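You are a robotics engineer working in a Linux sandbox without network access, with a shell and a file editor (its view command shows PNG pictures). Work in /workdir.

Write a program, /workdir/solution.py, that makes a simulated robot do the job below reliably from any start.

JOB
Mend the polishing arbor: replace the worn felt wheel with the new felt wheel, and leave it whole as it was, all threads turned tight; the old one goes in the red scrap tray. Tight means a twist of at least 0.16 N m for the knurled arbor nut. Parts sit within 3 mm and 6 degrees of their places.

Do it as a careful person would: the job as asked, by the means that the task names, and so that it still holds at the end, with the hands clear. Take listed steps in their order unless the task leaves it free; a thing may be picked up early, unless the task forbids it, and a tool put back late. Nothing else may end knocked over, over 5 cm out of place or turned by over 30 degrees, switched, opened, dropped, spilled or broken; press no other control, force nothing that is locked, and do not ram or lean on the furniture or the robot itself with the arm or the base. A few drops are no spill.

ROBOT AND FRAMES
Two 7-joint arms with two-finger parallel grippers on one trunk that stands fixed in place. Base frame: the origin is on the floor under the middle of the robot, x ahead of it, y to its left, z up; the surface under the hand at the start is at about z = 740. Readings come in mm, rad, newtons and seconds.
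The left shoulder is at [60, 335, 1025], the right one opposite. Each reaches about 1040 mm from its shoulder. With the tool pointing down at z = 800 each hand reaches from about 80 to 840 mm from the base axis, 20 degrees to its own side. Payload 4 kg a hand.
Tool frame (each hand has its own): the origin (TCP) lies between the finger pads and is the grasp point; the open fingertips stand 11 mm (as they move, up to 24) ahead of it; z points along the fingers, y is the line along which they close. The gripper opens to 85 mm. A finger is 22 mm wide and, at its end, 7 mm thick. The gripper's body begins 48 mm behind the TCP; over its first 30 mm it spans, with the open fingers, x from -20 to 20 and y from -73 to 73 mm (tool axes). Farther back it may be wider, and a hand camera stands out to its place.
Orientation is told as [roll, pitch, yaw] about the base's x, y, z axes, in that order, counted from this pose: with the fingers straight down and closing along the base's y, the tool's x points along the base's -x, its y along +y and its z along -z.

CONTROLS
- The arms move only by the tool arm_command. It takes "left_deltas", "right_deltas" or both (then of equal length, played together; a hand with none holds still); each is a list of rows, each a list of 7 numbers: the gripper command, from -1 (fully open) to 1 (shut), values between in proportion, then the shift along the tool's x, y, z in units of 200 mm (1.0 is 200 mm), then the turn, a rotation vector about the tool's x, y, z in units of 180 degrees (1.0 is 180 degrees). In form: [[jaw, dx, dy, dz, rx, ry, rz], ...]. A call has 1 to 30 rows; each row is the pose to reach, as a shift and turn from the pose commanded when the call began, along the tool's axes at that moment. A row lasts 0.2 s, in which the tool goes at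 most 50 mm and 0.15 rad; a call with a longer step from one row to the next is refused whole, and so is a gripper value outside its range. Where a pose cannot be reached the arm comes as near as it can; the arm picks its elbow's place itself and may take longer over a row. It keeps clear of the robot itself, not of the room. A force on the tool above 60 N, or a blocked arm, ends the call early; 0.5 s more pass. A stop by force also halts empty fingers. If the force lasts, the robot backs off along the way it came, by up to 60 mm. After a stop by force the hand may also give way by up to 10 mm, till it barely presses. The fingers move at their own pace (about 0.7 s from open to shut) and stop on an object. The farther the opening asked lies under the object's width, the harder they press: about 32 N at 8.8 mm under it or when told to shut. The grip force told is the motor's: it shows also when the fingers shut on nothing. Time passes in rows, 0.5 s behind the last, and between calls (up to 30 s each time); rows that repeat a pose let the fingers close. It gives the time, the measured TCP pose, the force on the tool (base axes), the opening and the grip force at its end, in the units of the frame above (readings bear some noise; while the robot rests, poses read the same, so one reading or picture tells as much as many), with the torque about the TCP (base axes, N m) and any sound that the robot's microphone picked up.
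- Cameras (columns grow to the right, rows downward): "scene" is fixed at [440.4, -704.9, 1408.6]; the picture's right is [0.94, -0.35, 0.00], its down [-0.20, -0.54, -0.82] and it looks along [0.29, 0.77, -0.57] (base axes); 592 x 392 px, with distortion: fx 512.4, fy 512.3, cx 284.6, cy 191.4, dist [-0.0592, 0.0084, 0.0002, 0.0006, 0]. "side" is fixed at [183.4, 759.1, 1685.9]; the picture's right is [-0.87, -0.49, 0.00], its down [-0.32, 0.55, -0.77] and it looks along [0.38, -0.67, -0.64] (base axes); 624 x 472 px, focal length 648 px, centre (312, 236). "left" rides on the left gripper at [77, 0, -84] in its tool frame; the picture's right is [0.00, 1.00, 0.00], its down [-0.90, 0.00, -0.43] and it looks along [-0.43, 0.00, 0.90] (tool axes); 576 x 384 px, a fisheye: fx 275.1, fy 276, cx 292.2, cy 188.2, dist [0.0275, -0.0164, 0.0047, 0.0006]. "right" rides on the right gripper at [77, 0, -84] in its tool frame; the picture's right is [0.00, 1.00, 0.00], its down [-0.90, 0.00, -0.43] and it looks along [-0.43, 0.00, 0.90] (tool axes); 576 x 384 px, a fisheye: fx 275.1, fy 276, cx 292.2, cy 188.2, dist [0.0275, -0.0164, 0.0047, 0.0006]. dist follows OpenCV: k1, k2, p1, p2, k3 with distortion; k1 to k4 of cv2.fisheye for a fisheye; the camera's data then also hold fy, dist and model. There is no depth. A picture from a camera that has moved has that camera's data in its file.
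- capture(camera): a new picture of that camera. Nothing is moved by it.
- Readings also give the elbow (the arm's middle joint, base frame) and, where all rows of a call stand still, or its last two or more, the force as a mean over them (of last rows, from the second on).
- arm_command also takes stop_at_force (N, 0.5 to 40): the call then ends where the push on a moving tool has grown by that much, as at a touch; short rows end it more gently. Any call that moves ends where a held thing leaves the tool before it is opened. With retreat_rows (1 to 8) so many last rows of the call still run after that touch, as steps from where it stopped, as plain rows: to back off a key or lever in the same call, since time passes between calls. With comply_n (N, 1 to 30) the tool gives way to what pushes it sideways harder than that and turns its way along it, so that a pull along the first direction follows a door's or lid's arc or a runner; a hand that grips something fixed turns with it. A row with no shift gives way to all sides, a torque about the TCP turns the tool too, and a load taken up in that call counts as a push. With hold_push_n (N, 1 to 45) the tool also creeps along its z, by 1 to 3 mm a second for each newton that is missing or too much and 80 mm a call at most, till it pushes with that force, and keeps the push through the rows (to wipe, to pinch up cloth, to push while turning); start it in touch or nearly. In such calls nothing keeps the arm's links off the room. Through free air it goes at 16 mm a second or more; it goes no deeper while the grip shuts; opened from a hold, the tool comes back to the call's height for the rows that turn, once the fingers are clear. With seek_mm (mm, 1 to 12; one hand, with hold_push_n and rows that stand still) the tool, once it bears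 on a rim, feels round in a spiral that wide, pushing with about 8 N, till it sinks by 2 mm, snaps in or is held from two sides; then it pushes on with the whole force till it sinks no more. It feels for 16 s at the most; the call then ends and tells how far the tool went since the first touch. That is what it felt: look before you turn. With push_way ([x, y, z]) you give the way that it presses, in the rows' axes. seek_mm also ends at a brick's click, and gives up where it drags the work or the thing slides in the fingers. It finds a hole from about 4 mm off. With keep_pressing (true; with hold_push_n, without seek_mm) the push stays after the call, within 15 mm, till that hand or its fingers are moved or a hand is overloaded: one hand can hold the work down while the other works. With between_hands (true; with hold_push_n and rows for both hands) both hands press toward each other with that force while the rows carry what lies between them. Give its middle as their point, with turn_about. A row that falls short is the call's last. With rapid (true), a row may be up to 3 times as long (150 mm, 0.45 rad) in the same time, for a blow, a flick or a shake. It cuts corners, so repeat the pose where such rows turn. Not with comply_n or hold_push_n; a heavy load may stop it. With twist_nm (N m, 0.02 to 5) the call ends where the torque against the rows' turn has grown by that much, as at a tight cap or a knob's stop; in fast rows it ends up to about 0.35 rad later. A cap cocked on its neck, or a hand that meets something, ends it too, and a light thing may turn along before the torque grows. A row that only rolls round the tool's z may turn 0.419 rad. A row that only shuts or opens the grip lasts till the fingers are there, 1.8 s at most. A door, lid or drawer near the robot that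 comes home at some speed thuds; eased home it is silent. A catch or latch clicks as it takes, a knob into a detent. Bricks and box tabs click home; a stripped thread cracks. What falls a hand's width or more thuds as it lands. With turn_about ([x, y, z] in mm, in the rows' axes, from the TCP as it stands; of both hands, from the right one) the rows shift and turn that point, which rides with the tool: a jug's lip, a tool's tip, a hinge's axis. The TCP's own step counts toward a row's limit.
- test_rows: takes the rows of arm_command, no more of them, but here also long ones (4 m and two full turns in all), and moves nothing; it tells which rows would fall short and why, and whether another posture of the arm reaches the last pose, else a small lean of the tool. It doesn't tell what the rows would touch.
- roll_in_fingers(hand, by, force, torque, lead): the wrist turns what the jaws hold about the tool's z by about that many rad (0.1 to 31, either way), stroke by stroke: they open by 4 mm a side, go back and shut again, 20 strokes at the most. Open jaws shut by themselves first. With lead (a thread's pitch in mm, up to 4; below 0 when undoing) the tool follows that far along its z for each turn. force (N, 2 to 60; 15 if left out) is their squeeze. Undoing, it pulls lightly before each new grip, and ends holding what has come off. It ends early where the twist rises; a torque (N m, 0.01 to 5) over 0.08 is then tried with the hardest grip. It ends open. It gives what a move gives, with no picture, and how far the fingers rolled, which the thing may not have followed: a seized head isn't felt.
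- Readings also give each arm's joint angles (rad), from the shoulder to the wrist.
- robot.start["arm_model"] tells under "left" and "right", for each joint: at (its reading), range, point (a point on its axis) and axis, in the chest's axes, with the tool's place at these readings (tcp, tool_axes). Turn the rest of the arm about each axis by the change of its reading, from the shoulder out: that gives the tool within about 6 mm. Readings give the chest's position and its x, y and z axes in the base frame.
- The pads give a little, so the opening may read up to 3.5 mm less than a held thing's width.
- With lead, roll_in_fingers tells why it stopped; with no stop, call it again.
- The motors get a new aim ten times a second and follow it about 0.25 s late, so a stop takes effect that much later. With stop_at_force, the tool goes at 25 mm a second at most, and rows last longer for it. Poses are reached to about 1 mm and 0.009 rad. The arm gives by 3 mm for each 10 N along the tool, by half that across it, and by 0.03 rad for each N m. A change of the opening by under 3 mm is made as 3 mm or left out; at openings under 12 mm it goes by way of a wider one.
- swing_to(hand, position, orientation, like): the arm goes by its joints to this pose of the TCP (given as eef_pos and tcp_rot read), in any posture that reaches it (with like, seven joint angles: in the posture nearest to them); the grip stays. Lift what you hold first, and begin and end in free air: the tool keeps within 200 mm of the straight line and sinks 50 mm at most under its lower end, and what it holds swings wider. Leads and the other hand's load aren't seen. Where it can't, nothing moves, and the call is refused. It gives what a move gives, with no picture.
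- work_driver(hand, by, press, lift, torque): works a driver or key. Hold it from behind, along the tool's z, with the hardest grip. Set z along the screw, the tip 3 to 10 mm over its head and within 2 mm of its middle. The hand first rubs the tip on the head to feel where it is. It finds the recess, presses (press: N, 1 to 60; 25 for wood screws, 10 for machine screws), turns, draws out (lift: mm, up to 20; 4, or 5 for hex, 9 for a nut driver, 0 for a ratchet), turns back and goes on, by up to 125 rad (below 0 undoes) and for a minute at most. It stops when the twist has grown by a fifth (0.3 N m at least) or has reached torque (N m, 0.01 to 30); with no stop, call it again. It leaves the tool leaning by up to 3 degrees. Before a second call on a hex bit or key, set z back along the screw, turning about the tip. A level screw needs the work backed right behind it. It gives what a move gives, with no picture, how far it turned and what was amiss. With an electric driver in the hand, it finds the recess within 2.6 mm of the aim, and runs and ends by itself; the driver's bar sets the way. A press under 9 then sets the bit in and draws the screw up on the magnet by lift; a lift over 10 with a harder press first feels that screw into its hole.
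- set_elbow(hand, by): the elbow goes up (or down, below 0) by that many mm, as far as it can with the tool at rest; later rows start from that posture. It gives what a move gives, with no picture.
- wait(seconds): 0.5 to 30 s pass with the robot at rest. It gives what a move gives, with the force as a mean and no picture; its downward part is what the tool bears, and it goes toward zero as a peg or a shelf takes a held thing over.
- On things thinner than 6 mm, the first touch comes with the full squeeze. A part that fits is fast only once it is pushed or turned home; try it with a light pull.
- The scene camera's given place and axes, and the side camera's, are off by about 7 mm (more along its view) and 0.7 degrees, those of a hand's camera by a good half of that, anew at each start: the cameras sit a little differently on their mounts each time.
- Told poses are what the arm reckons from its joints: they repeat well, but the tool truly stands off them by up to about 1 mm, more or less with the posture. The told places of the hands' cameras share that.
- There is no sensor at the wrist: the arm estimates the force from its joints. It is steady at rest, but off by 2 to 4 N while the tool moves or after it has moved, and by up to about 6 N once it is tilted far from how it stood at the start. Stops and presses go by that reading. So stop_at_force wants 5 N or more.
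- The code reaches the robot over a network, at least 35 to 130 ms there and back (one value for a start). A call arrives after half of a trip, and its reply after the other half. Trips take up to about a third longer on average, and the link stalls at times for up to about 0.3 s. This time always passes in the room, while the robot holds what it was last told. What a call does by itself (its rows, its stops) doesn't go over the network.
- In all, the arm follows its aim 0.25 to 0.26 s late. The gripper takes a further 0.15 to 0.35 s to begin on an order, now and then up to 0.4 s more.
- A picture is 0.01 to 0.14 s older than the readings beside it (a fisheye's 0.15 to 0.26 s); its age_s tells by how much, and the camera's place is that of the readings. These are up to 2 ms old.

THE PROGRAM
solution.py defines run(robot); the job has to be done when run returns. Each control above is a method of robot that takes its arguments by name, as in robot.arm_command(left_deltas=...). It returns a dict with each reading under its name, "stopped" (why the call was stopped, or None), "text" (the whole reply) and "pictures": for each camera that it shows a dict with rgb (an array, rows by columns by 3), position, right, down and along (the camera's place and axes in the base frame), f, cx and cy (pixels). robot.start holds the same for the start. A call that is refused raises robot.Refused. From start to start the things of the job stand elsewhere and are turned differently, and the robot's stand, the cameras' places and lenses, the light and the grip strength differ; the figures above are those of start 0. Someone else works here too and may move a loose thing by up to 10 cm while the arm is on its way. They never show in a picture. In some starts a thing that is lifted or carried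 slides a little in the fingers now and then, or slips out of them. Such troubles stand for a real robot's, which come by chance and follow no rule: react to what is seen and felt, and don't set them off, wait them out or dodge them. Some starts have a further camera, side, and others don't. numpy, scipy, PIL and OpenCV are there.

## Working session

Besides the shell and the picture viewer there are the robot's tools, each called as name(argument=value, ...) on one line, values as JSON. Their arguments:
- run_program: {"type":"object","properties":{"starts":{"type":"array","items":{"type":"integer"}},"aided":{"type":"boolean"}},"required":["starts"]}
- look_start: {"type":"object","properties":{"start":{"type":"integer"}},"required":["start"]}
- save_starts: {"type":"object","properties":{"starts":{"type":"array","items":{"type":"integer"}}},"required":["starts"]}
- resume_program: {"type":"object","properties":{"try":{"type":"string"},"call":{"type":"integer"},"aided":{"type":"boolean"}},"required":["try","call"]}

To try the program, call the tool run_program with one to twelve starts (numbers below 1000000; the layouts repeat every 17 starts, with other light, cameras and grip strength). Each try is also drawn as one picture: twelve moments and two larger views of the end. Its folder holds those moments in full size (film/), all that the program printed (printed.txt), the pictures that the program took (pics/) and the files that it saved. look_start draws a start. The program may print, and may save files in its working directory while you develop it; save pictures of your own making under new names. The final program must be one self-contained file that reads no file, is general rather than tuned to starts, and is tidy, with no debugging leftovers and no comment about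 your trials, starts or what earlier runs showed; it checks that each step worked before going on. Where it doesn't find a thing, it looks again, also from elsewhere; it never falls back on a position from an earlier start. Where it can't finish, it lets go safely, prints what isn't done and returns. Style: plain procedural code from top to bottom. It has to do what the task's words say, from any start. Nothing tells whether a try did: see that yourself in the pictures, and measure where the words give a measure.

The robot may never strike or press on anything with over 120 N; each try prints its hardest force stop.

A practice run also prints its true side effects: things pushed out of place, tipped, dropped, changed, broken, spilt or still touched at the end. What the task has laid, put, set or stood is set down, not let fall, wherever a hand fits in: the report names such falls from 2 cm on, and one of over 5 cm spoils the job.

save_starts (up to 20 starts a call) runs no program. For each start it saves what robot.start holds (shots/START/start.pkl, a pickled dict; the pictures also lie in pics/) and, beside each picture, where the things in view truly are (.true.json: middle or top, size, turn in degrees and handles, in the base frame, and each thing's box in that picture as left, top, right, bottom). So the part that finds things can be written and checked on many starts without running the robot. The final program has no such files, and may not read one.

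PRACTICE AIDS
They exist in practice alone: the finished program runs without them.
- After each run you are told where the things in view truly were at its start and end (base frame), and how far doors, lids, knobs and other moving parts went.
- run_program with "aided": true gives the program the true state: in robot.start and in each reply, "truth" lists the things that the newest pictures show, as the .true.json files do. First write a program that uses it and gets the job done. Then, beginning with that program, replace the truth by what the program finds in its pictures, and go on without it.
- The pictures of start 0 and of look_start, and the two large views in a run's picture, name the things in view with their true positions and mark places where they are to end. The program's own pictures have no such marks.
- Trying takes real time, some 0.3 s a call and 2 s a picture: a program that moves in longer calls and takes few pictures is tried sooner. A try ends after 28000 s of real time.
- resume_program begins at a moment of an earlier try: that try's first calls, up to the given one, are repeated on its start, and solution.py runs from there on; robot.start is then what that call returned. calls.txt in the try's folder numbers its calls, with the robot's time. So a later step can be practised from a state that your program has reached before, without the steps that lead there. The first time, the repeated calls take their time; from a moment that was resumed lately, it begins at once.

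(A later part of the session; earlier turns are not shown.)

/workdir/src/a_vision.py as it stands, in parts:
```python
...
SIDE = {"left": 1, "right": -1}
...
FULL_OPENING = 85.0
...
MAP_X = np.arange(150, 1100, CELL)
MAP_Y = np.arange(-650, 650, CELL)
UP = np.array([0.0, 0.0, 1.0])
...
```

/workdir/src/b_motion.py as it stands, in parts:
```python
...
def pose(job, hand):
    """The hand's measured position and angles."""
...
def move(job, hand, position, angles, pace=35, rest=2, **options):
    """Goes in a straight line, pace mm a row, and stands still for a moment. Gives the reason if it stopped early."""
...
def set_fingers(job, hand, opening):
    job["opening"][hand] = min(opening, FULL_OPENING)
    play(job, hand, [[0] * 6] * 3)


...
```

```bash
cd /workdir; cut -c1-260 runs/008_start1/trace.txt
```

```text
find_arbor()
  survey()
    #1 2s arm_ r [380.0, -379.9, 1059.5] [0.0, -0.002, -0.002] F[2.8, -1.9, 2.4] Tz-0.05 o85.1 g0.1   
    #2 4s arm_ l [400.1, 260.1, 1059.8] [0.0, 0.0, 0.0] F[-0.6, -0.1, -1.0] Tz0.14 o85.1 g0.1   
    #3 capture left sisal wheel [600.0, -100.0, 806.0] t0 | new felt wheel [459.0, -137.0, 747.0] t0 | cotton wheel [600.0, -100.0, 854.0] t0 | arbor flange [600.0, -100.0, 865.0] t0 | knurled arbor nut [600.0, -100.0, 879.0] t0 | worn felt wheel [600.0, -100.
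    #4 6s arm_ l [599.7, 199.6, 1060.3] [0.0, 0.0, 0.0] F[-0.8, -0.7, 0.1] Tz0.11 o85.1 g0.0   
    #5 capture left leaflet [884.0, 8.0, 873.0] t0
    #6 10s arm_ l [380.9, 379.9, 1060.3] [0.0, 0.0, -0.002] F[-0.6, -1.2, -1.1] Tz0.05 o85.1 g0.0   
    #7 12s arm_ r [399.0, -260.4, 1060.3] [0.0, -0.002, -0.002] F[2.0, -1.3, 0.7] Tz-0.01 o85.1 g0.0   
    #8 capture right 
    #9 14s arm_ r [600.3, -199.0, 1058.5] [0.002, 0.004, 0.007] F[1.7, -2.2, -0.9] Tz-0.04 o85.1 g0.2   
    #10 capture right 
  -> [[586.0, -114.0, 857.0], [924.0, 488.0, 857.0], [856.0, 358.0, 857.0], [880.0, -44.0, 857.0]]
  #11 16s arm_ r [586.2, -113.8, 1059.9] [-0.005, 0.005, -0.002] F[1.5, -2.5, 1.0] Tz0.06 o85.1 g0.0   
  #12 capture right 
  spot_part(nut, [586.0, -114.0, 857.0], 40, 888.00) -> [595.69, -100.08, 888.0]
  calibrate(right, nut, [595.69, -100.08, 888.0], 912.00)
    #13 17s arm_ r [586.1, -113.9, 1060.1] [-0.005, 0.005, -0.002] F[1.5, -2.6, 0.9] Tz0.06 o85.1 g0.0   
    #14 19s arm_ r [566.0, -129.7, 961.9] [0.004, -0.005, 0.0] F[3.3, -1.5, 0.9] Tz-0.09 o85.1 g0.0   
    #15 capture right 
    spot_part(nut, [595.69, -100.08, 888.0], 30, 888.00) -> [597.1, -100.18, 888.0]
    #16 21s arm_ r [580.3, -80.1, 931.7] [-0.004, 0.0, 0.0] F[2.3, -1.0, 1.0] Tz0.02 o85.1 g0.2   
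    #17 capture right 
    spot_part(nut, [595.69, -100.08, 888.0], 30, 888.00) -> [597.15, -100.93, 888.0]
    #18 22s arm_ r [596.0, -100.3, 912.0] [0.002, 0.0, -0.002] F[1.8, 0.7, 1.0] Tz-0.05 o85.1 g0.1   
    #19 capture right 
    spot_part(nut, [595.69, -100.08, 888.0], 30, 888.00) -> [597.43, -100.93, 888.0]
    #20 25s arm_ r [596.1, -119.8, 927.1] [0.0, 0.0, -1.0] F[1.0, -1.7, -0.1] Tz-0.12 o85.1 g0.1   
    #21 capture right 
    spot_part(nut, [595.69, -100.08, 888.0], 30, 888.00) -> [598.18, -97.71, 888.0]
    #22 28s arm_ r [595.8, -100.4, 912.1] [0.0, 0.001, -1.601] F[2.6, 0.2, 1.3] Tz0.06 o85.1 g0.0   
    #23 capture right 
    spot_part(nut, [595.69, -100.08, 888.0], 30, 888.00) -> [599.71, -97.36, 888.0]
    #24 30s arm_ r [555.1, -109.5, 917.1] [0.0, 0.0, -2.396] F[1.3, -0.6, 0.5] Tz-0.08 o85.1 g0.0   
    #25 capture right 
    spot_part(nut, [595.69, -100.08, 888.0], 30, 888.00) -> [602.62, -97.88, 888.0]
    #26 33s arm_ r [596.1, -100.3, 911.8] [-0.002, -0.002, -3.098] F[0.1, -0.5, 1.4] Tz-0.1 o85.1 g0.1   
    #27 capture right 
    spot_part(nut, [595.69, -100.08, 888.0], 30, 888.00) -> [602.64, -99.63, 888.0]
    #28 34s arm_ r [554.8, -120.6, 962.3] [0.001, 0.003, -3.106] F[0.4, -1.2, -0.9] Tz0.01 o85.1 g0.0   
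    #29 capture right 
    spot_part(nut, [595.69, -100.08, 888.0], 30, 888.00) -> None
    #30 38s arm_ r [565.9, -139.8, 922.0] [0.0, -0.002, -1.597] F[3.1, -0.4, 2.1] Tz0.05 o85.1 g0.1   
    #31 capture right 
    spot_part(nut, [595.69, -100.08, 888.0], 30, 888.00) -> [600.32, -96.64, 888.0]
    #32 42s arm_ r [595.7, -99.7, 911.5] [0.003, 0.004, -0.003] F[-0.1, -0.4, -0.3] Tz-0.07 o85.1 g0.0   
    #33 capture right 
    spot_part(nut, [595.69, -100.08, 888.0], 30, 888.00) -> [597.66, -100.72, 888.0]
  -> [600.04, -100.22, 888.0]
find_part(right, new wheel)
  #34 43s arm_ r [600.5, -100.5, 925.3] [0.0, -0.005, 0.005] F[2.3, -1.1, 0.3] Tz-0.11 o85.1 g0.0   
  #35 capture right 
  spot_part(new wheel, [600.5, -100.5, 925.3], 260, 754.00) -> None
  #36 46s arm_ r [600.8, -100.2, 1059.6] [0.0, -0.004, 0.004] F[0.7, -0.4, 0.8] Tz-0.02 o85.1 g0.0   
  #37 49s arm_ r [600.4, -210.2, 1060.0] [0.0, -0.002, 0.003] F[1.4, -2.1, -1.8] Tz-0.1 o85.1 g0.0   
  #38 capture right 
  spot_part(new wheel, [600.4, -210.2, 1060.0], 260, 754.00) -> [458.65, -137.29, 754.0]
find_scrap_tray(left)
  #39 51s arm_ r [378.7, -379.2, 1061.6] [-0.002, 0.0, -0.005] F[2.3, -0.9, 0.5] Tz-0.08 o85.1 g0.1   
  #40 54s arm_ l [600.8, 100.1, 1058.5] [0.004, 0.004, 0.0] F[-0.1, -0.4, -1.8] Tz0.05 o85.1 g0.1   
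  #41 56s arm_ l [600.8, 99.3, 925.3] [0.0, 0.0, -0.002] F[-0.8, 0.0, -0.8] Tz0.06 o85.1 g0.1   
  #42 capture left 
  find_tray() -> None
  #43 58s arm_ l [600.1, 100.4, 1060.9] [-0.003, -0.003, 0.0] F[-0.4, -0.7, -0.8] Tz0.13 o85.1 g0.2   
  #44 60s arm_ l [600.2, -11.2, 1059.2] [-0.002, -0.003, -0.002] F[-0.6, 0.8, -0.3] Tz-0.02 o85.1 g0.1   
  #45 capture left 
  find_tray() -> ([642.0, 151.0, 744.0],-1.57)
remove(nut, right)
  undo_nut()
    #46 63s arm_ l [378.0, 379.8, 1061.1] [0.0, 0.002, 0.003] F[-1.2, -0.6, -0.8] Tz-0.1 o85.1 g0.1   
    #47 67s arm_ r [600.1, -101.2, 1058.8] [-0.005, 0.0, -1.0] F[1.9, -1.3, 0.9] Tz-0.05 o50.4 g0.0   
    #48 70s arm_ r [600.6, -99.9, 915.9] [0.0, 0.005, -1.0] F[1.2, 0.2, 1.0] Tz0.09 o50.4 g0.0   
    #49 71s arm_ r [599.6, -99.7, 895.9] [0.005, -0.002, -1.0] F[2.0, -1.1, 1.3] Tz0.05 o50.4 g0.0   
    #50 72s arm_ r [600.1, -100.2, 895.5] [-0.004, -0.002, -1.0] F[1.8, -1.3, -0.1] Tz0.08 o50.4 g0.1   
    #51 73s arm_ r [600.2, -100.0, 896.7] [-0.002, -0.002, -1.0] F[0.9, -1.4, -0.4] Tz0.03 o50.4 g0.2   
    #52 74s arm_ r [600.2, -100.1, 895.7] [0.004, 0.003, -1.0] F[0.0, -2.4, 1.6] Tz0.09 o50.4 g0.0   
    #53 76s arm_ r [599.9, -100.9, 896.9] [-0.002, -0.002, -1.0] F[1.7, -0.6, -0.1] Tz0.0 o50.4 g0.0   
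    roll_nut(-1, 0.60)
      #54 117s roll r [600.3, -100.8, 898.3] [-0.003, -0.007, -1.003] F[3.1, -1.0, -1.1] Tz-0.02 o50.0 g0.1 {'by': '-6.28', 'lead': '-1.50', 'force': '25', 'torque': '0.60'}  fingers rolled: -6.283 strokes: 4
      #55 118s arm_ r [600.7, -99.8, 898.4] [0.004, -0.002, -1.004] F[1.3, -2.4, 0.9] Tz0.04 o50.0 g0.1   
      #56 120s arm_ r [599.6, -100.7, 898.3] [-0.002, 0.005, -1.003] F[-0.9, -1.9, -0.6] Tz0.02 o50.0 g0.0   
      #57 121s arm_ r [600.4, -100.3, 898.1] [-0.004, -0.007, -1.003] F[0.8, -1.4, 1.2] Tz0.0 o50.0 g0.1   
      #58 122s arm_ r [599.4, -100.0, 898.0] [0.003, -0.002, -1.004] F[3.0, -1.6, 0.3] Tz-0.04 o50.0 g0.0   
      #59 123s arm_ r [599.9, -100.4, 898.6] [-0.002, 0.005, -1.004] F[0.7, -0.5, 0.9] Tz0.06 o50.0 g0.0   
    roll_nut(-1, 0.60)
      #60 163s roll r [600.3, -100.7, 900.2] [-0.011, 0.005, -0.998] F[2.9, -1.5, 0.9] Tz-0.17 o50.4 g0.0 {'by': '-6.28', 'lead': '-1.50', 'force': '25', 'torque': '0.60'}  fingers rolled: -6.283 strokes: 4
      #61 164s arm_ r [600.2, -100.6, 900.3] [-0.003, -0.002, -0.998] F[3.2, -0.7, 0.9] Tz-0.16 o50.4 g0.1   
      #62 165s arm_ r [599.7, -99.5, 900.5] [0.003, 0.005, -0.998] F[1.9, -1.7, -1.1] Tz-0.12 o50.4 g0.1   
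      #63 166s arm_ r [600.5, -100.7, 900.3] [-0.004, -0.002, -0.998] F[1.5, -0.8, -0.4] Tz-0.13 o50.4 g0.0   
      #64 168s arm_ r [599.9, -99.6, 899.4] [0.003, -0.002, -0.998] F[2.3, 0.1, -0.4] Tz0.02 o50.4 g0.1   
      #65 169s arm_ r [599.9, -100.8, 900.4] [0.003, -0.002, -0.998] F[2.6, -0.8, 0.3] Tz0.01 o50.4 g0.0   
    roll_nut(-1, 0.60)
      #66 208s roll r [600.0, -100.5, 901.7] [0.004, 0.003, -1.002] F[3.0, 1.4, -0.3] Tz-0.12 o50.4 g0.0 {'by': '-6.28', 'lead': '-1.50', 'force': '25', 'torque': '0.60'}  fingers rolled: -6.283 strokes: 4
    roll_nut(-1, 0.60)
      #67 248s roll r [600.5, -100.8, 903.4] [-0.002, 0.009, -1.004] F[1.7, -2.2, 1.4] Tz0.0 o50.4 g0.1 {'by': '-6.28', 'lead': '-1.50', 'force': '25', 'torque': '0.60'}  fingers rolled: -6.283 strokes: 3
      #68 249s arm_ r [600.4, -100.8, 903.4] [0.003, 0.002, -1.004] F[2.9, 0.4, 0.1] Tz0.01 o50.4 g0.1   
      #69 250s arm_ r [599.8, -99.6, 903.4] [-0.003, -0.004, -1.004] F[2.7, -1.0, -1.6] Tz-0.11 o50.4 g0.1   
      #70 251s arm_ r [599.6, -100.3, 903.6] [0.004, 0.002, -1.004] F[1.8, -0.3, -0.9] Tz-0.05 o50.4 g0.1   
      #71 253s arm_ r [600.4, -100.6, 903.6] [-0.004, -0.004, -1.004] F[1.8, -0.7, -0.2] Tz-0.11 o50.4 g0.1   
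      #72 254s arm_ r [599.7, -100.1, 903.3] [0.004, 0.002, -1.003] F[1.9, -2.3, 0.3] Tz-0.15 o50.4 g0.0   
    roll_nut(-1, 0.60)
      #73 293s roll r [600.2, -100.1, 905.2] [-0.005, 0.0, -1.0] F[0.6, -0.4, -0.9] Tz-0.1 o50.4 g0.0 {'by': '-6.28', 'lead': '-1.50', 'force': '25', 'torque': '0.60'}  fingers rolled: -6.283 strokes: 3
    roll_nut(-1, 0.60)
      #74 332s roll r [600.2, -100.2, 907.5] [-0.005, -0.004, -1.005] F[1.2, -0.1, 1.0] Tz-0.07 o50.4 g0.1 {'by': '-6.28', 'lead': '-1.50', 'force': '25', 'torque': '0.60'}  fingers rolled: -6.283 strokes: 3
    roll_nut(-1, 0.60)
      #75 373s roll r [600.0, -100.5, 909.1] [-0.002, -0.005, -0.998] F[0.3, -1.3, 2.7] Tz-0.1 o50.4 g0.1 {'by': '-6.28', 'lead': '-1.50', 'force': '25', 'torque': '0.60'}  fingers rolled: -6.283 strokes: 3
    roll_nut(-1, 0.60)
      #76 413s roll r [600.3, -100.5, 910.0] [-0.003, -0.012, -0.995] F[2.3, -0.7, 2.1] Tz-0.04 o50.4 g0.1 {'by': '-6.28', 'lead': '-1.50', 'force': '25', 'torque': '0.60'}  fingers rolled: -6.283 strokes: 3
      #77 414s arm_ r [600.5, -99.6, 909.9] [-0.002, 0.0, -0.995] F[0.6, -1.3, 1.4] Tz-0.05 o50.4 g0.1   
      #78 415s arm_ r [600.5, -100.7, 910.1] [-0.002, 0.0, -0.995] F[0.6, -1.1, 2.5] Tz-0.08 o50.4 g0.0   
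      #79 416s arm_ r [599.5, -100.3, 910.2] [-0.002, 0.0, -0.995] F[1.7, -1.6, 1.5] Tz-0.07 o50.4 g0.0   
      #80 418s arm_ r [599.9, -99.8, 909.6] [0.005, 0.0, -0.995] F[0.4, -1.8, 0.7] Tz0.0 o50.4 g0.1   
      #81 419s arm_ r [599.9, -99.9, 909.8] [0.005, 0.0, -0.995] F[0.4, -1.7, 0.7] Tz-0.01 o50.4 g0.2   
    roll_nut(-1, 0.60)
      #82 470s roll r [599.8, -100.0, 910.8] [0.004, -0.004, -1.02] F[-1.3, -2.7, 0.2] Tz-0.06 o49.7 g0.2 {'by': '-6.28', 'lead': '-1.50', 'force': '25', 'torque': '0.60'}  fingers rolled: -6.283 strokes: 5
    roll_nut(-1, 0.60)
      #83 485s roll r [600.1, -100.3, 910.7] [0.002, -0.003, -0.344] F[-1.9, -1.9, 0.1] Tz-0.02 o50.0 g0.0 {'by': '-6.28', 'lead': '-1.50', 'force': '25', 'torque': '0.60'} STOP the twist at the wrist rose to the torque asked for fingers rolled: -0.663 strokes
    -> the twist at the wrist rose to the torque asked for
    roll_nut(-1, 0.60)
      #84 512s roll r [599.8, -100.4, 911.2] [0.009, 0.003, -1.937] F[1.2, -1.6, 0.0] Tz-0.05 o50.8 g0.0 {'by': '-6.28', 'lead': '-1.50', 'force': '25', 'torque': '0.60'} STOP the twist at the wrist rose to the torque asked for fingers rolled: -1.518 strokes: 
      #85 514s arm_ r [599.9, -100.4, 911.1] [0.0, 0.003, -1.937] F[2.2, -0.5, -1.4] Tz-0.09 o50.8 g0.1   
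    -> the twist at the wrist rose to the torque asked for
    roll_nut(-1, 0.60)
      #86 530s roll r [599.9, -100.5, 911.3] [0.004, 0.0, -1.916] F[1.4, -0.2, -0.3] Tz-0.07 o50.8 g0.1 {'by': '-6.28', 'lead': '-1.50', 'force': '25', 'torque': '0.60'} STOP the twist at the wrist rose to the torque asked for fingers rolled: -1.012 strokes: 2
    -> the twist at the wrist rose to the torque asked for
#87 531s arm_ r [599.4, -101.1, 925.3] [0.004, 0.0, -1.916] F[3.2, -1.6, -0.5] Tz-0.1 o50.8 g0.1   
#88 535s arm_ r [381.1, -379.5, 1059.5] [-0.002, 0.0, 0.0] F[1.6, 0.5, 0.2] Tz-0.07 o84.8 g0.1   
real 585 s
```

```bash
cd /workdir; for r in 002 003 004; do echo == $r; grep -n -i -E "roll|stopped|nut|eef_pos|opening" runs/${r}_start1/printed.txt | cut -c1-250 | head -60; done; tail -5 runs/008_start1/calls.txt; grep -E "roll r" runs/008_start1/trace.txt | cut -c150-500
```

```text
== 002
3:left_eef_pos: [366.5, 83.6, 1154.8]
7:left_opening: 85.1
11:right_eef_pos: [599.5, -99.5, 999.7]
15:right_opening: 85.1
21:chest axes: [[1.0, 0.0001, 0.0], [-0.0001, 1.0, 0.0], [0.0, 0.0, 1.0]] ['stopped', 'text', 't', 'left_eef_pos', 'left_tcp_rot', 'left_contact_force', 'left_torque', 'left_opening', 'left_grasp_force', 'left_joint angles', 'left_elbow', 'right_eef_
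22:taken ['stopped', 'text', 'taken', 'truth', 'pictures'] ['right']
23:[{'name': 'sisal wheel', 'centre': [600.0, -100.0, 806.0], 'size': [56.0, 56.0, 14.0], 'yaw': -90.0, 'tilt': 0, 'foot_top_z': [799.0, 813.0]}, {'name': 'new felt wheel', 'centre': [459.0, -137.0, 747.0], 'size': [56.0, 56.0, 14.0], 'yaw': 71.0, 't
== 003
8:      knurled arbor nut [600.0, -100.0, 879.0] -90.0 0 [34.0, 34.0, 17.0]
16:right_eef_pos: [600.1, -100.4, 897.2]
21:right_opening: 50.8
23:fingers rolled: -6.283
29:      knurled arbor nut [600.0, -100.0, 881.0] -91.0 0 [34.0, 34.0, 17.0]
37:right_eef_pos: [599.4, -100.4, 899.1]
42:right_opening: 50.8
44:fingers rolled: -6.283
50:      knurled arbor nut [600.0, -100.0, 882.0] -91.0 0 [34.0, 34.0, 17.0]
58:right_eef_pos: [599.5, -100.3, 900.1]
63:right_opening: 50.8
65:fingers rolled: -6.283
71:      knurled arbor nut [600.0, -100.0, 884.0] -92.0 0 [34.0, 34.0, 17.0]
79:right_eef_pos: [599.9, -100.4, 901.5]
84:right_opening: 50.8
86:fingers rolled: -6.283
92:      knurled arbor nut [600.0, -100.0, 885.0] -93.0 0 [34.0, 34.0, 17.0]
100:right_eef_pos: [600.6, -100.2, 903.1]
105:right_opening: 50.8
107:fingers rolled: -6.283
113:      knurled arbor nut [600.0, -100.0, 887.0] -93.0 0 [34.0, 34.0, 17.0]
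121:right_eef_pos: [600.6, -100.3, 904.5]
126:right_opening: 50.8
128:fingers rolled: -6.283
134:      knurled arbor nut [600.0, -100.0, 888.0] -94.0 0 [34.0, 34.0, 17.0]
== 004
2:right_eef_pos: [599.7, -100.3, 905.3]
7:right_opening: 50.8
9:fingers rolled: -3.142
11:      knurled arbor nut [600.0, -100.0, 888.0] y86.0 t0
13:right_eef_pos: [599.1, -100.2, 909.9]
17:right_opening: 34.0
19:fingers rolled: -3.142
21:stopped: it has come off its thread and is still held
22:      knurled arbor nut [601.0, -100.0, 894.0] y120.0 t1
24:      knurled arbor nut [600.0, -100.0, 904.0] y120.0 t1
26:      knurled arbor nut [602.0, -99.0, 924.0] y123.0 t1
29:move [ 600. -220.  761.] 290.6 [600.2, -220.0, 764.8] [0.0, 0.003, 0.004] F [0.2, -0.2, 2.6] T [0.07, 0.17, 0.04] o 33.7 21.0 stopped in row 4 (right hand): the force on the tool changed by as much as was asked; the commanded pose now lies on the 
30:      arbor flange [600.0, -100.0, 794.0] y-90.0 t0 | arbor spacer [600.0, -100.0, 818.0] y-90.0 t0 [30.0, 30.0, 10.0] | new felt wheel [459.0, -137.0, 747.0] y71.0 t0 | cotton wheel [600.0, -100.0, 854.0] y-90.0 t0 | arbor flange [600.0, -100.0, 
33:      arbor flange [600.0, -100.0, 794.0] y-90.0 t0 | arbor spacer [600.0, -100.0, 818.0] y-90.0 t0 [30.0, 30.0, 10.0] | new felt wheel [459.0, -137.0, 747.0] y71.0 t0 | arbor spacer [600.0, -100.0, 842.0] y-90.0 t0 [30.0, 30.0, 10.0] | cotton whe
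36:      new felt wheel [459.0, -137.0, 747.0] y71.0 t0 | cotton wheel [600.0, -100.0, 854.0] y-90.0 t0 | arbor flange [600.0, -100.0, 865.0] y-90.0 t0 | knurled arbor nut [602.0, -220.0, 748.0] y128.0 t0 | worn felt wheel [600.0, -100.0, 830.0] y-90
39:      new felt wheel [459.0, -137.0, 747.0] y71.0 t0 | cotton wheel [600.0, -100.0, 854.0] y-90.0 t0 | arbor flange [600.0, -100.0, 865.0] y-90.0 t0 | knurled arbor nut [602.0, -220.0, 748.0] y128.0 t0 | worn felt wheel [600.0, -100.0, 830.0] y-90
41:      new felt wheel [459.0, -137.0, 747.0] y71.0 t0 | cotton wheel [600.0, -100.0, 854.0] y-90.0 t0 | arbor flange [600.0, -99.0, 920.0] y-90.0 t0 | knurled arbor nut [602.0, -220.0, 748.0] y128.0 t0 | worn felt wheel [600.0, -100.0, 830.0] y-90.
44:move [ 600.  -300.   760.3] 306.8 [600.1, -300.0, 765.1] [0.0, 0.002, 0.004] F [0.0, -2.1, 2.6] T [0.43, 0.02, -0.05] o 39.6 27.5 stopped in row 4 (right hand): the force on the tool changed by as much as was asked; the commanded pose now lies on 
45:      arbor flange [600.0, -100.0, 794.0] y-90.0 t0 | new felt wheel [459.0, -137.0, 747.0] y71.0 t0 | cotton wheel [600.0, -100.0, 854.0] y-90.0 t0 | arbor flange [601.0, -300.0, 745.0] y-95.0 t0 | knurled arbor nut [602.0, -220.0, 748.0] y128.0 
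48:      arbor flange [600.0, -100.0, 794.0] y-90.0 t0 | arbor spacer [600.0, -100.0, 818.0] y-90.0 t0 [30.0, 30.0, 10.0] | new felt wheel [459.0, -137.0, 747.0] y71.0 t0 | cotton wheel [600.0, -100.0, 854.0] y-90.0 t0 | arbor flange [601.0, -300.0, 
51:      new felt wheel [459.0, -137.0, 747.0] y71.0 t0 | cotton wheel [600.0, -100.0, 854.0] y-90.0 t0 | arbor flange [601.0, -300.0, 744.0] y-95.0 t0 | knurled arbor nut [602.0, -220.0, 748.0] y128.0 t0 | worn felt wheel [600.0, -100.0, 830.0] y-90
54:      new felt wheel [459.0, -137.0, 747.0] y71.0 t0 | cotton wheel [600.0, -100.0, 854.0] y-90.0 t0 | arbor flange [601.0, -300.0, 744.0] y-95.0 t0 | knurled arbor nut [602.0, -220.0, 748.0] y128.0 t0 | worn felt wheel [600.0, -100.0, 830.0] y-90
56:      new felt wheel [459.0, -137.0, 747.0] y71.0 t0 | arbor spacer [600.0, -100.0, 842.0] y-90.0 t0 [30.0, 30.0, 10.0] | cotton wheel [600.0, -100.0, 925.0] y-90.0 t0 | arbor flange [601.0, -300.0, 744.0] y-95.0 t0 | knurled arbor nut [602.0, -22
59:move [ 520.  -300.   757.6] 324.3 [519.8, -299.5, 761.7] [-0.002, 0.0, 0.004] F [0.8, -1.0, 3.5] T [0.26, 0.39, 0.05] o 56.0 21.6 stopped in row 4 (right hand): the force on the tool changed by as much as was asked; the commanded pose now lies on 
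60:      arbor flange [600.0, -100.0, 794.0] y-90.0 t0 | arbor spacer [600.0, -100.0, 818.0] y-90.0 t0 [30.0, 30.0, 10.0] | new felt wheel [459.0, -137.0, 747.0] y71.0 t0 | cotton wheel [520.0, -299.0, 747.0] y-90.0 t0 | arbor flange [601.0, -300.0, 
63:      arbor flange [600.0, -100.0, 794.0] y-90.0 t0 | arbor spacer [600.0, -100.0, 818.0] y-90.0 t0 [30.0, 30.0, 10.0] | new felt wheel [459.0, -137.0, 747.0] y71.0 t0 | arbor spacer [600.0, -100.0, 842.0] y-90.0 t0 [30.0, 30.0, 10.0] | cotton whe
66:      new felt wheel [459.0, -137.0, 747.0] y71.0 t0 | arbor spacer [600.0, -100.0, 842.0] y-90.0 t0 [30.0, 30.0, 10.0] | cotton wheel [520.0, -299.0, 747.0] y-90.0 t0 | arbor flange [601.0, -300.0, 744.0] y-95.0 t0 | knurled arbor nut [602.0, -22
69:      new felt wheel [459.0, -137.0, 747.0] y71.0 t0 | arbor spacer [600.0, -100.0, 842.0] y-90.0 t0 [30.0, 30.0, 10.0] | cotton wheel [520.0, -299.0, 747.0] y-90.0 t0 | arbor flange [601.0, -300.0, 744.0] y-95.0 t0 | knurled arbor nut [602.0, -22
71:      new felt wheel [459.0, -137.0, 747.0] y71.0 t0 | arbor spacer [600.0, -100.0, 920.0] y-90.0 t0 [30.0, 30.0, 10.0] | cotton wheel [520.0, -299.0, 747.0] y-90.0 t0 | arbor flange [601.0, -300.0, 744.0] y-95.0 t0 | knurled arbor nut [602.0, -22
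74:move [ 520.  -220.   761.3] 342.2 [520.7, -220.9, 765.5] [-0.002, 0.0, 0.004] F [-0.8, -1.6, 0.1] T [0.39, 0.09, 0.12] o 30.1 17.1 stopped in row 4 (right hand): the force on the tool changed by as much as was asked; the commanded pose now lies on
75:      new felt wheel [459.0, -137.0, 747.0] y71.0 t0 | arbor spacer [520.0, -221.0, 745.0] y-90.0 t0 [30.0, 30.0, 10.0] | cotton wheel [520.0, -299.0, 747.0] y-90.0 t0 | arbor flange [601.0, -300.0, 744.0] y-95.0 t0 | knurled arbor nut [602.0, -22
78:      new felt wheel [459.0, -137.0, 747.0] y71.0 t0 | arbor spacer [519.0, -220.0, 745.0] y-90.0 t0 [30.0, 30.0, 10.0] | cotton wheel [520.0, -299.0, 747.0] y-90.0 t0 | arbor flange [601.0, -300.0, 744.0] y-95.0 t0 | knurled arbor nut [602.0, -22
81:      new felt wheel [459.0, -137.0, 747.0] y71.0 t0 | arbor spacer [519.0, -220.0, 745.0] y-90.0 t0 [30.0, 30.0, 10.0] | cotton wheel [520.0, -299.0, 747.0] y-90.0 t0 | arbor flange [601.0, -300.0, 744.0] y-95.0 t0 | knurled arbor nut [602.0, -22
84 512.3 s roll_in_fingers
85 513.5 s arm_command
86 530.2 s roll_in_fingers
87 531.0 s arm_command
88 534.9 s arm_command
 '25', 'torque': '0.60'}  fingers rolled: -6.283 strokes: 4
25', 'torque': '0.60'}  fingers rolled: -6.283 strokes: 4
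5', 'torque': '0.60'}  fingers rolled: -6.283 strokes: 4
', 'torque': '0.60'}  fingers rolled: -6.283 strokes: 3
 'torque': '0.60'}  fingers rolled: -6.283 strokes: 3
'25', 'torque': '0.60'}  fingers rolled: -6.283 strokes: 3
25', 'torque': '0.60'}  fingers rolled: -6.283 strokes: 3
'25', 'torque': '0.60'}  fingers rolled: -6.283 strokes: 3
25', 'torque': '0.60'}  fingers rolled: -6.283 strokes: 5
'25', 'torque': '0.60'} STOP the twist at the wrist rose to the torque asked for fingers rolled: -0.663 strokes: 2
5', 'torque': '0.60'} STOP the twist at the wrist rose to the torque asked for fingers rolled: -1.518 strokes: 3
', 'torque': '0.60'} STOP the twist at the wrist rose to the torque asked for fingers rolled: -1.012 strokes: 2
```

View /workdir/runs/008_start1/film.png

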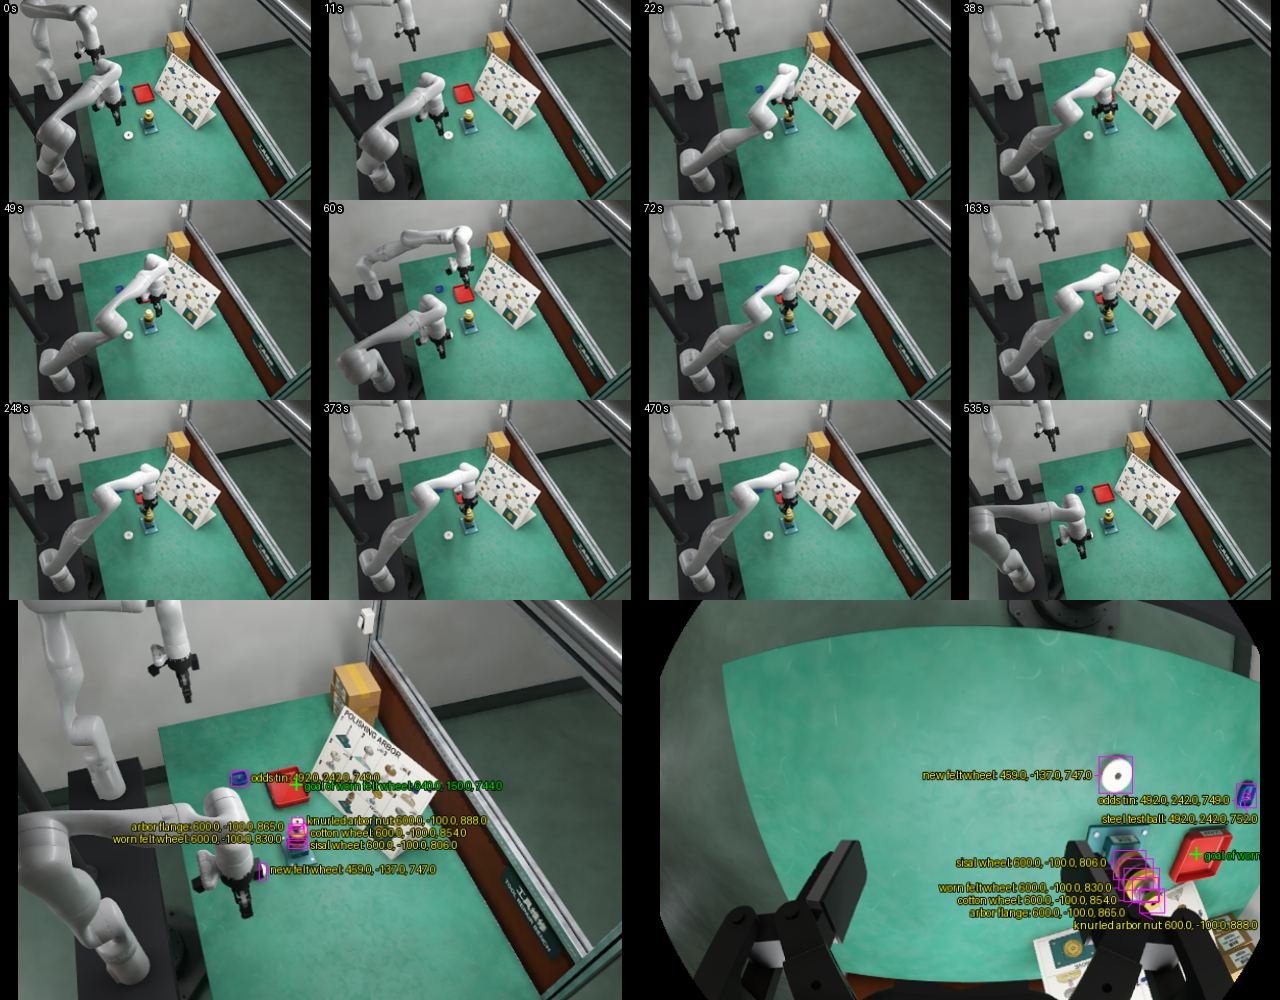

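```bash
cd /workdir; cat > exp.sh <<'EOF'
#!/bin/bash
# usage: exp.sh file  -> solution = lib + experiment + debug
cd /workdir
cat src/a_vision.py src/b_motion.py src/c_map.py src/d_job.py $1 src/z_debug.py > solution.py
python -c "import ast;ast.parse(open('solution.py').read())"
EOF
chmod +x exp.sh
cat > e1.py <<'EOF'

def newjob(robot, arbor):
    return {"robot": robot, "reading": robot.start, "active": "right", "load": None,
           "opening": {hand: FULL_OPENING for hand in SIDE}, "mount": {hand: np.zeros(6) for hand in SIDE},
           "calibrated": set(), "free": np.zeros((len(MAP_X), len(MAP_Y)), bool),
           "arbor": np.array(arbor), "tray": None, "places": {}, "mounted": []}
def run(robot):
    job = newjob(robot, [600.0, -100.2])
    def nut():
        t = [t for t in robot.capture(camera="right")["truth"] if "nut" in t["name"]][0]
        r = job["reading"]
        print(t["centre"], t["yaw"], t["tilt"], r["right_eef_pos"], r["right_tcp_rot"], r["right_contact_force"], r["right_grasp_force"], r["stopped"])
    job["opening"]["right"] = 50
    nut()
    for k in range(4):
        here, a = pose(job, "right")
        here[2] = 905
        move(job, "right", here, a)
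        set_fingers(job, "right", 24); nut()
        move(job, "right", here + 6 * UP, a, pace=1.5, stop_at_force=12); nut()
        move(job, "right", here, a, pace=1.5, stop_at_force=6); nut()
        move(job, "right", here, a + [0, 0, 0.5]); nut()
        set_fingers(job, "right", 50)
        move(job, "right", here, a)
EOF
./exp.sh e1.py
```

```text
(no output)
```

resume_program(try="008_start1", call=74, aided=true)

```text
start 1: the program ran to its end; ended at 382 s after 45 calls; force stops 0; side effects: none; picture: runs/009_start1/film.png
truly, at the start (base frame, mm): sisal wheel middle [600.0, -100.0, 806.0], turned -90.0 degrees; new felt wheel middle [459.0, -137.0, 747.0], turned 71.0 degrees; cotton wheel middle [600.0, -100.0, 854.0], turned -90.0 degrees; arbor flange middle [600.0, -100.0, 865.0], turned -90.0 degrees; knurled arbor nut middle [600.0, -100.0, 879.0], turned -90.0 degrees; worn felt wheel middle [600.0, -100.0, 830.0], turned -90.0 degrees; red scrap tray top [640.0, 150.0, 744.0], turned -90.0 degrees
truly, at the end (base frame, mm): sisal wheel middle [600.0, -100.0, 806.0], turned -90.0 degrees; new felt wheel middle [459.0, -137.0, 747.0], turned 71.0 degrees; cotton wheel middle [600.0, -100.0, 854.0], turned -90.0 degrees; arbor flange middle [600.0, -100.0, 865.0], turned -90.0 degrees; knurled arbor nut middle [600.0, -100.0, 888.0], turned -49.0 degrees; worn felt wheel middle [600.0, -100.0, 830.0], turned -90.0 degrees; red scrap tray top [640.0, 150.0, 744.0], turned -90.0 degrees; scrap tray middle [640.0, 150.0, 755.0], turned -90.0 degrees; leaflet middle [884.0, 8.0, 873.0], turned -69.0 degrees; steel test ball middle [492.0, 242.0, 752.0], turned -91.0 degrees; odds tin middle [492.0, 242.0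, 749.0], turned -91.0 degrees
[600.0, -100.0, 888.0] -103.0 0 [600.0, -100.3, 907.7] [-0.005, -0.003, -1.005] [1.2, -0.1, 1.0] 0.0 None
[600.0, -100.0, 888.0] -103.0 0 [600.1, -100.2, 905.2] [-0.005, -0.003, -1.003] [3.0, -1.5, 1.8] 35.1 None
[600.0, -100.0, 888.0] -103.0 0 [600.1, -100.2, 905.2] [-0.005, -0.002, -1.003] [2.2, -1.7, 1.7] 35.6 stopped in row 6 (right hand): the force on the tool changed by as much as was asked; the commanded pose now lies on the row's line, as far along as the tool got
[600.0, -100.0, 888.0] -103.0 0 [600.1, -100.2, 905.2] [-0.005, -0.002, -1.003] [2.7, -1.7, 1.7] 34.8 None
[600.0, -100.0, 888.0] -74.0 0 [600.1, -100.5, 905.3] [-0.005, -0.004, -0.508] [3.5, -1.5, 1.2] 35.3 None
[600.0, -100.0, 888.0] -75.0 0 [599.3, -99.9, 905.5] [-0.005, -0.003, -1.007] [3.7, -1.5, -0.3] 29.7 None
[600.0, -101.0, 893.0] -75.0 0 [599.5, -100.6, 910.1] [-0.007, -0.004, -1.007] [0.8, -2.9, -1.9] 28.8 None
[600.0, -100.0, 888.0] -75.0 0 [599.7, -99.6, 905.4] [-0.005, -0.005, -1.007] [3.4, -0.8, 0.8] 28.9 stopped in row 5 (right hand): the force on the tool changed by as much as was asked; the commanded pose now lies on the row's line, as far along as the tool got
[600.0, -100.0, 888.0] -72.0 0 [598.9, -99.5, 904.7] [-0.005, -0.001, -0.508] [2.9, 0.6, 0.1] 28.3 None
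[600.0, -100.0, 888.0] -72.0 0 [599.9, -99.6, 904.8] [-0.005, -0.005, -1.007] [1.4, 1.8, -2.2] 35.3 None
[599.0, -101.0, 894.0] -72.0 0 [598.8, -100.9, 910.6] [-0.005, -0.005, -1.007] [2.0, 0.1, -0.4] 35.3 None
[600.0, -100.0, 888.0] -72.0 0 [599.9, -99.8, 904.8] [-0.009, 0.002, -1.007] [4.2, -0.4, -2.8] 35.4 None
[600.0, -100.0, 888.0] -72.0 0 [599.1, -99.8, 904.8] [-0.007, -0.002, -0.515] [6.4, 0.4, -2.3] 36.1 None
[600.0, -100.0, 888.0] -72.0 0 [599.7, -100.0, 905.4] [-0.004, -0.003, -1.007] [3.3, 0.2, -1.7] 29.1 None
[598.0, -101.0, 893.0] -72.0 1 [597.6, -101.2, 909.9] [-0.017, -0.005, -0.997] [2.9, -0.8, -1.1] 28.3 None
[599.0, -101.0, 892.0] -72.0 0 [598.6, -101.2, 909.1] [-0.011, -0.002, -0.996] [1.3, -1.2, -0.8] 28.8 stopped in row 5 (right hand): the force on the tool changed by as much as was asked; the commanded pose now lies on the row's line, as far along as the tool got
[600.0, -100.0, 888.0] -49.0 0 [599.3, -99.9, 905.0] [-0.002, -0.007, -0.51] [3.3, 1.8, 0.8] 30.0 None
```

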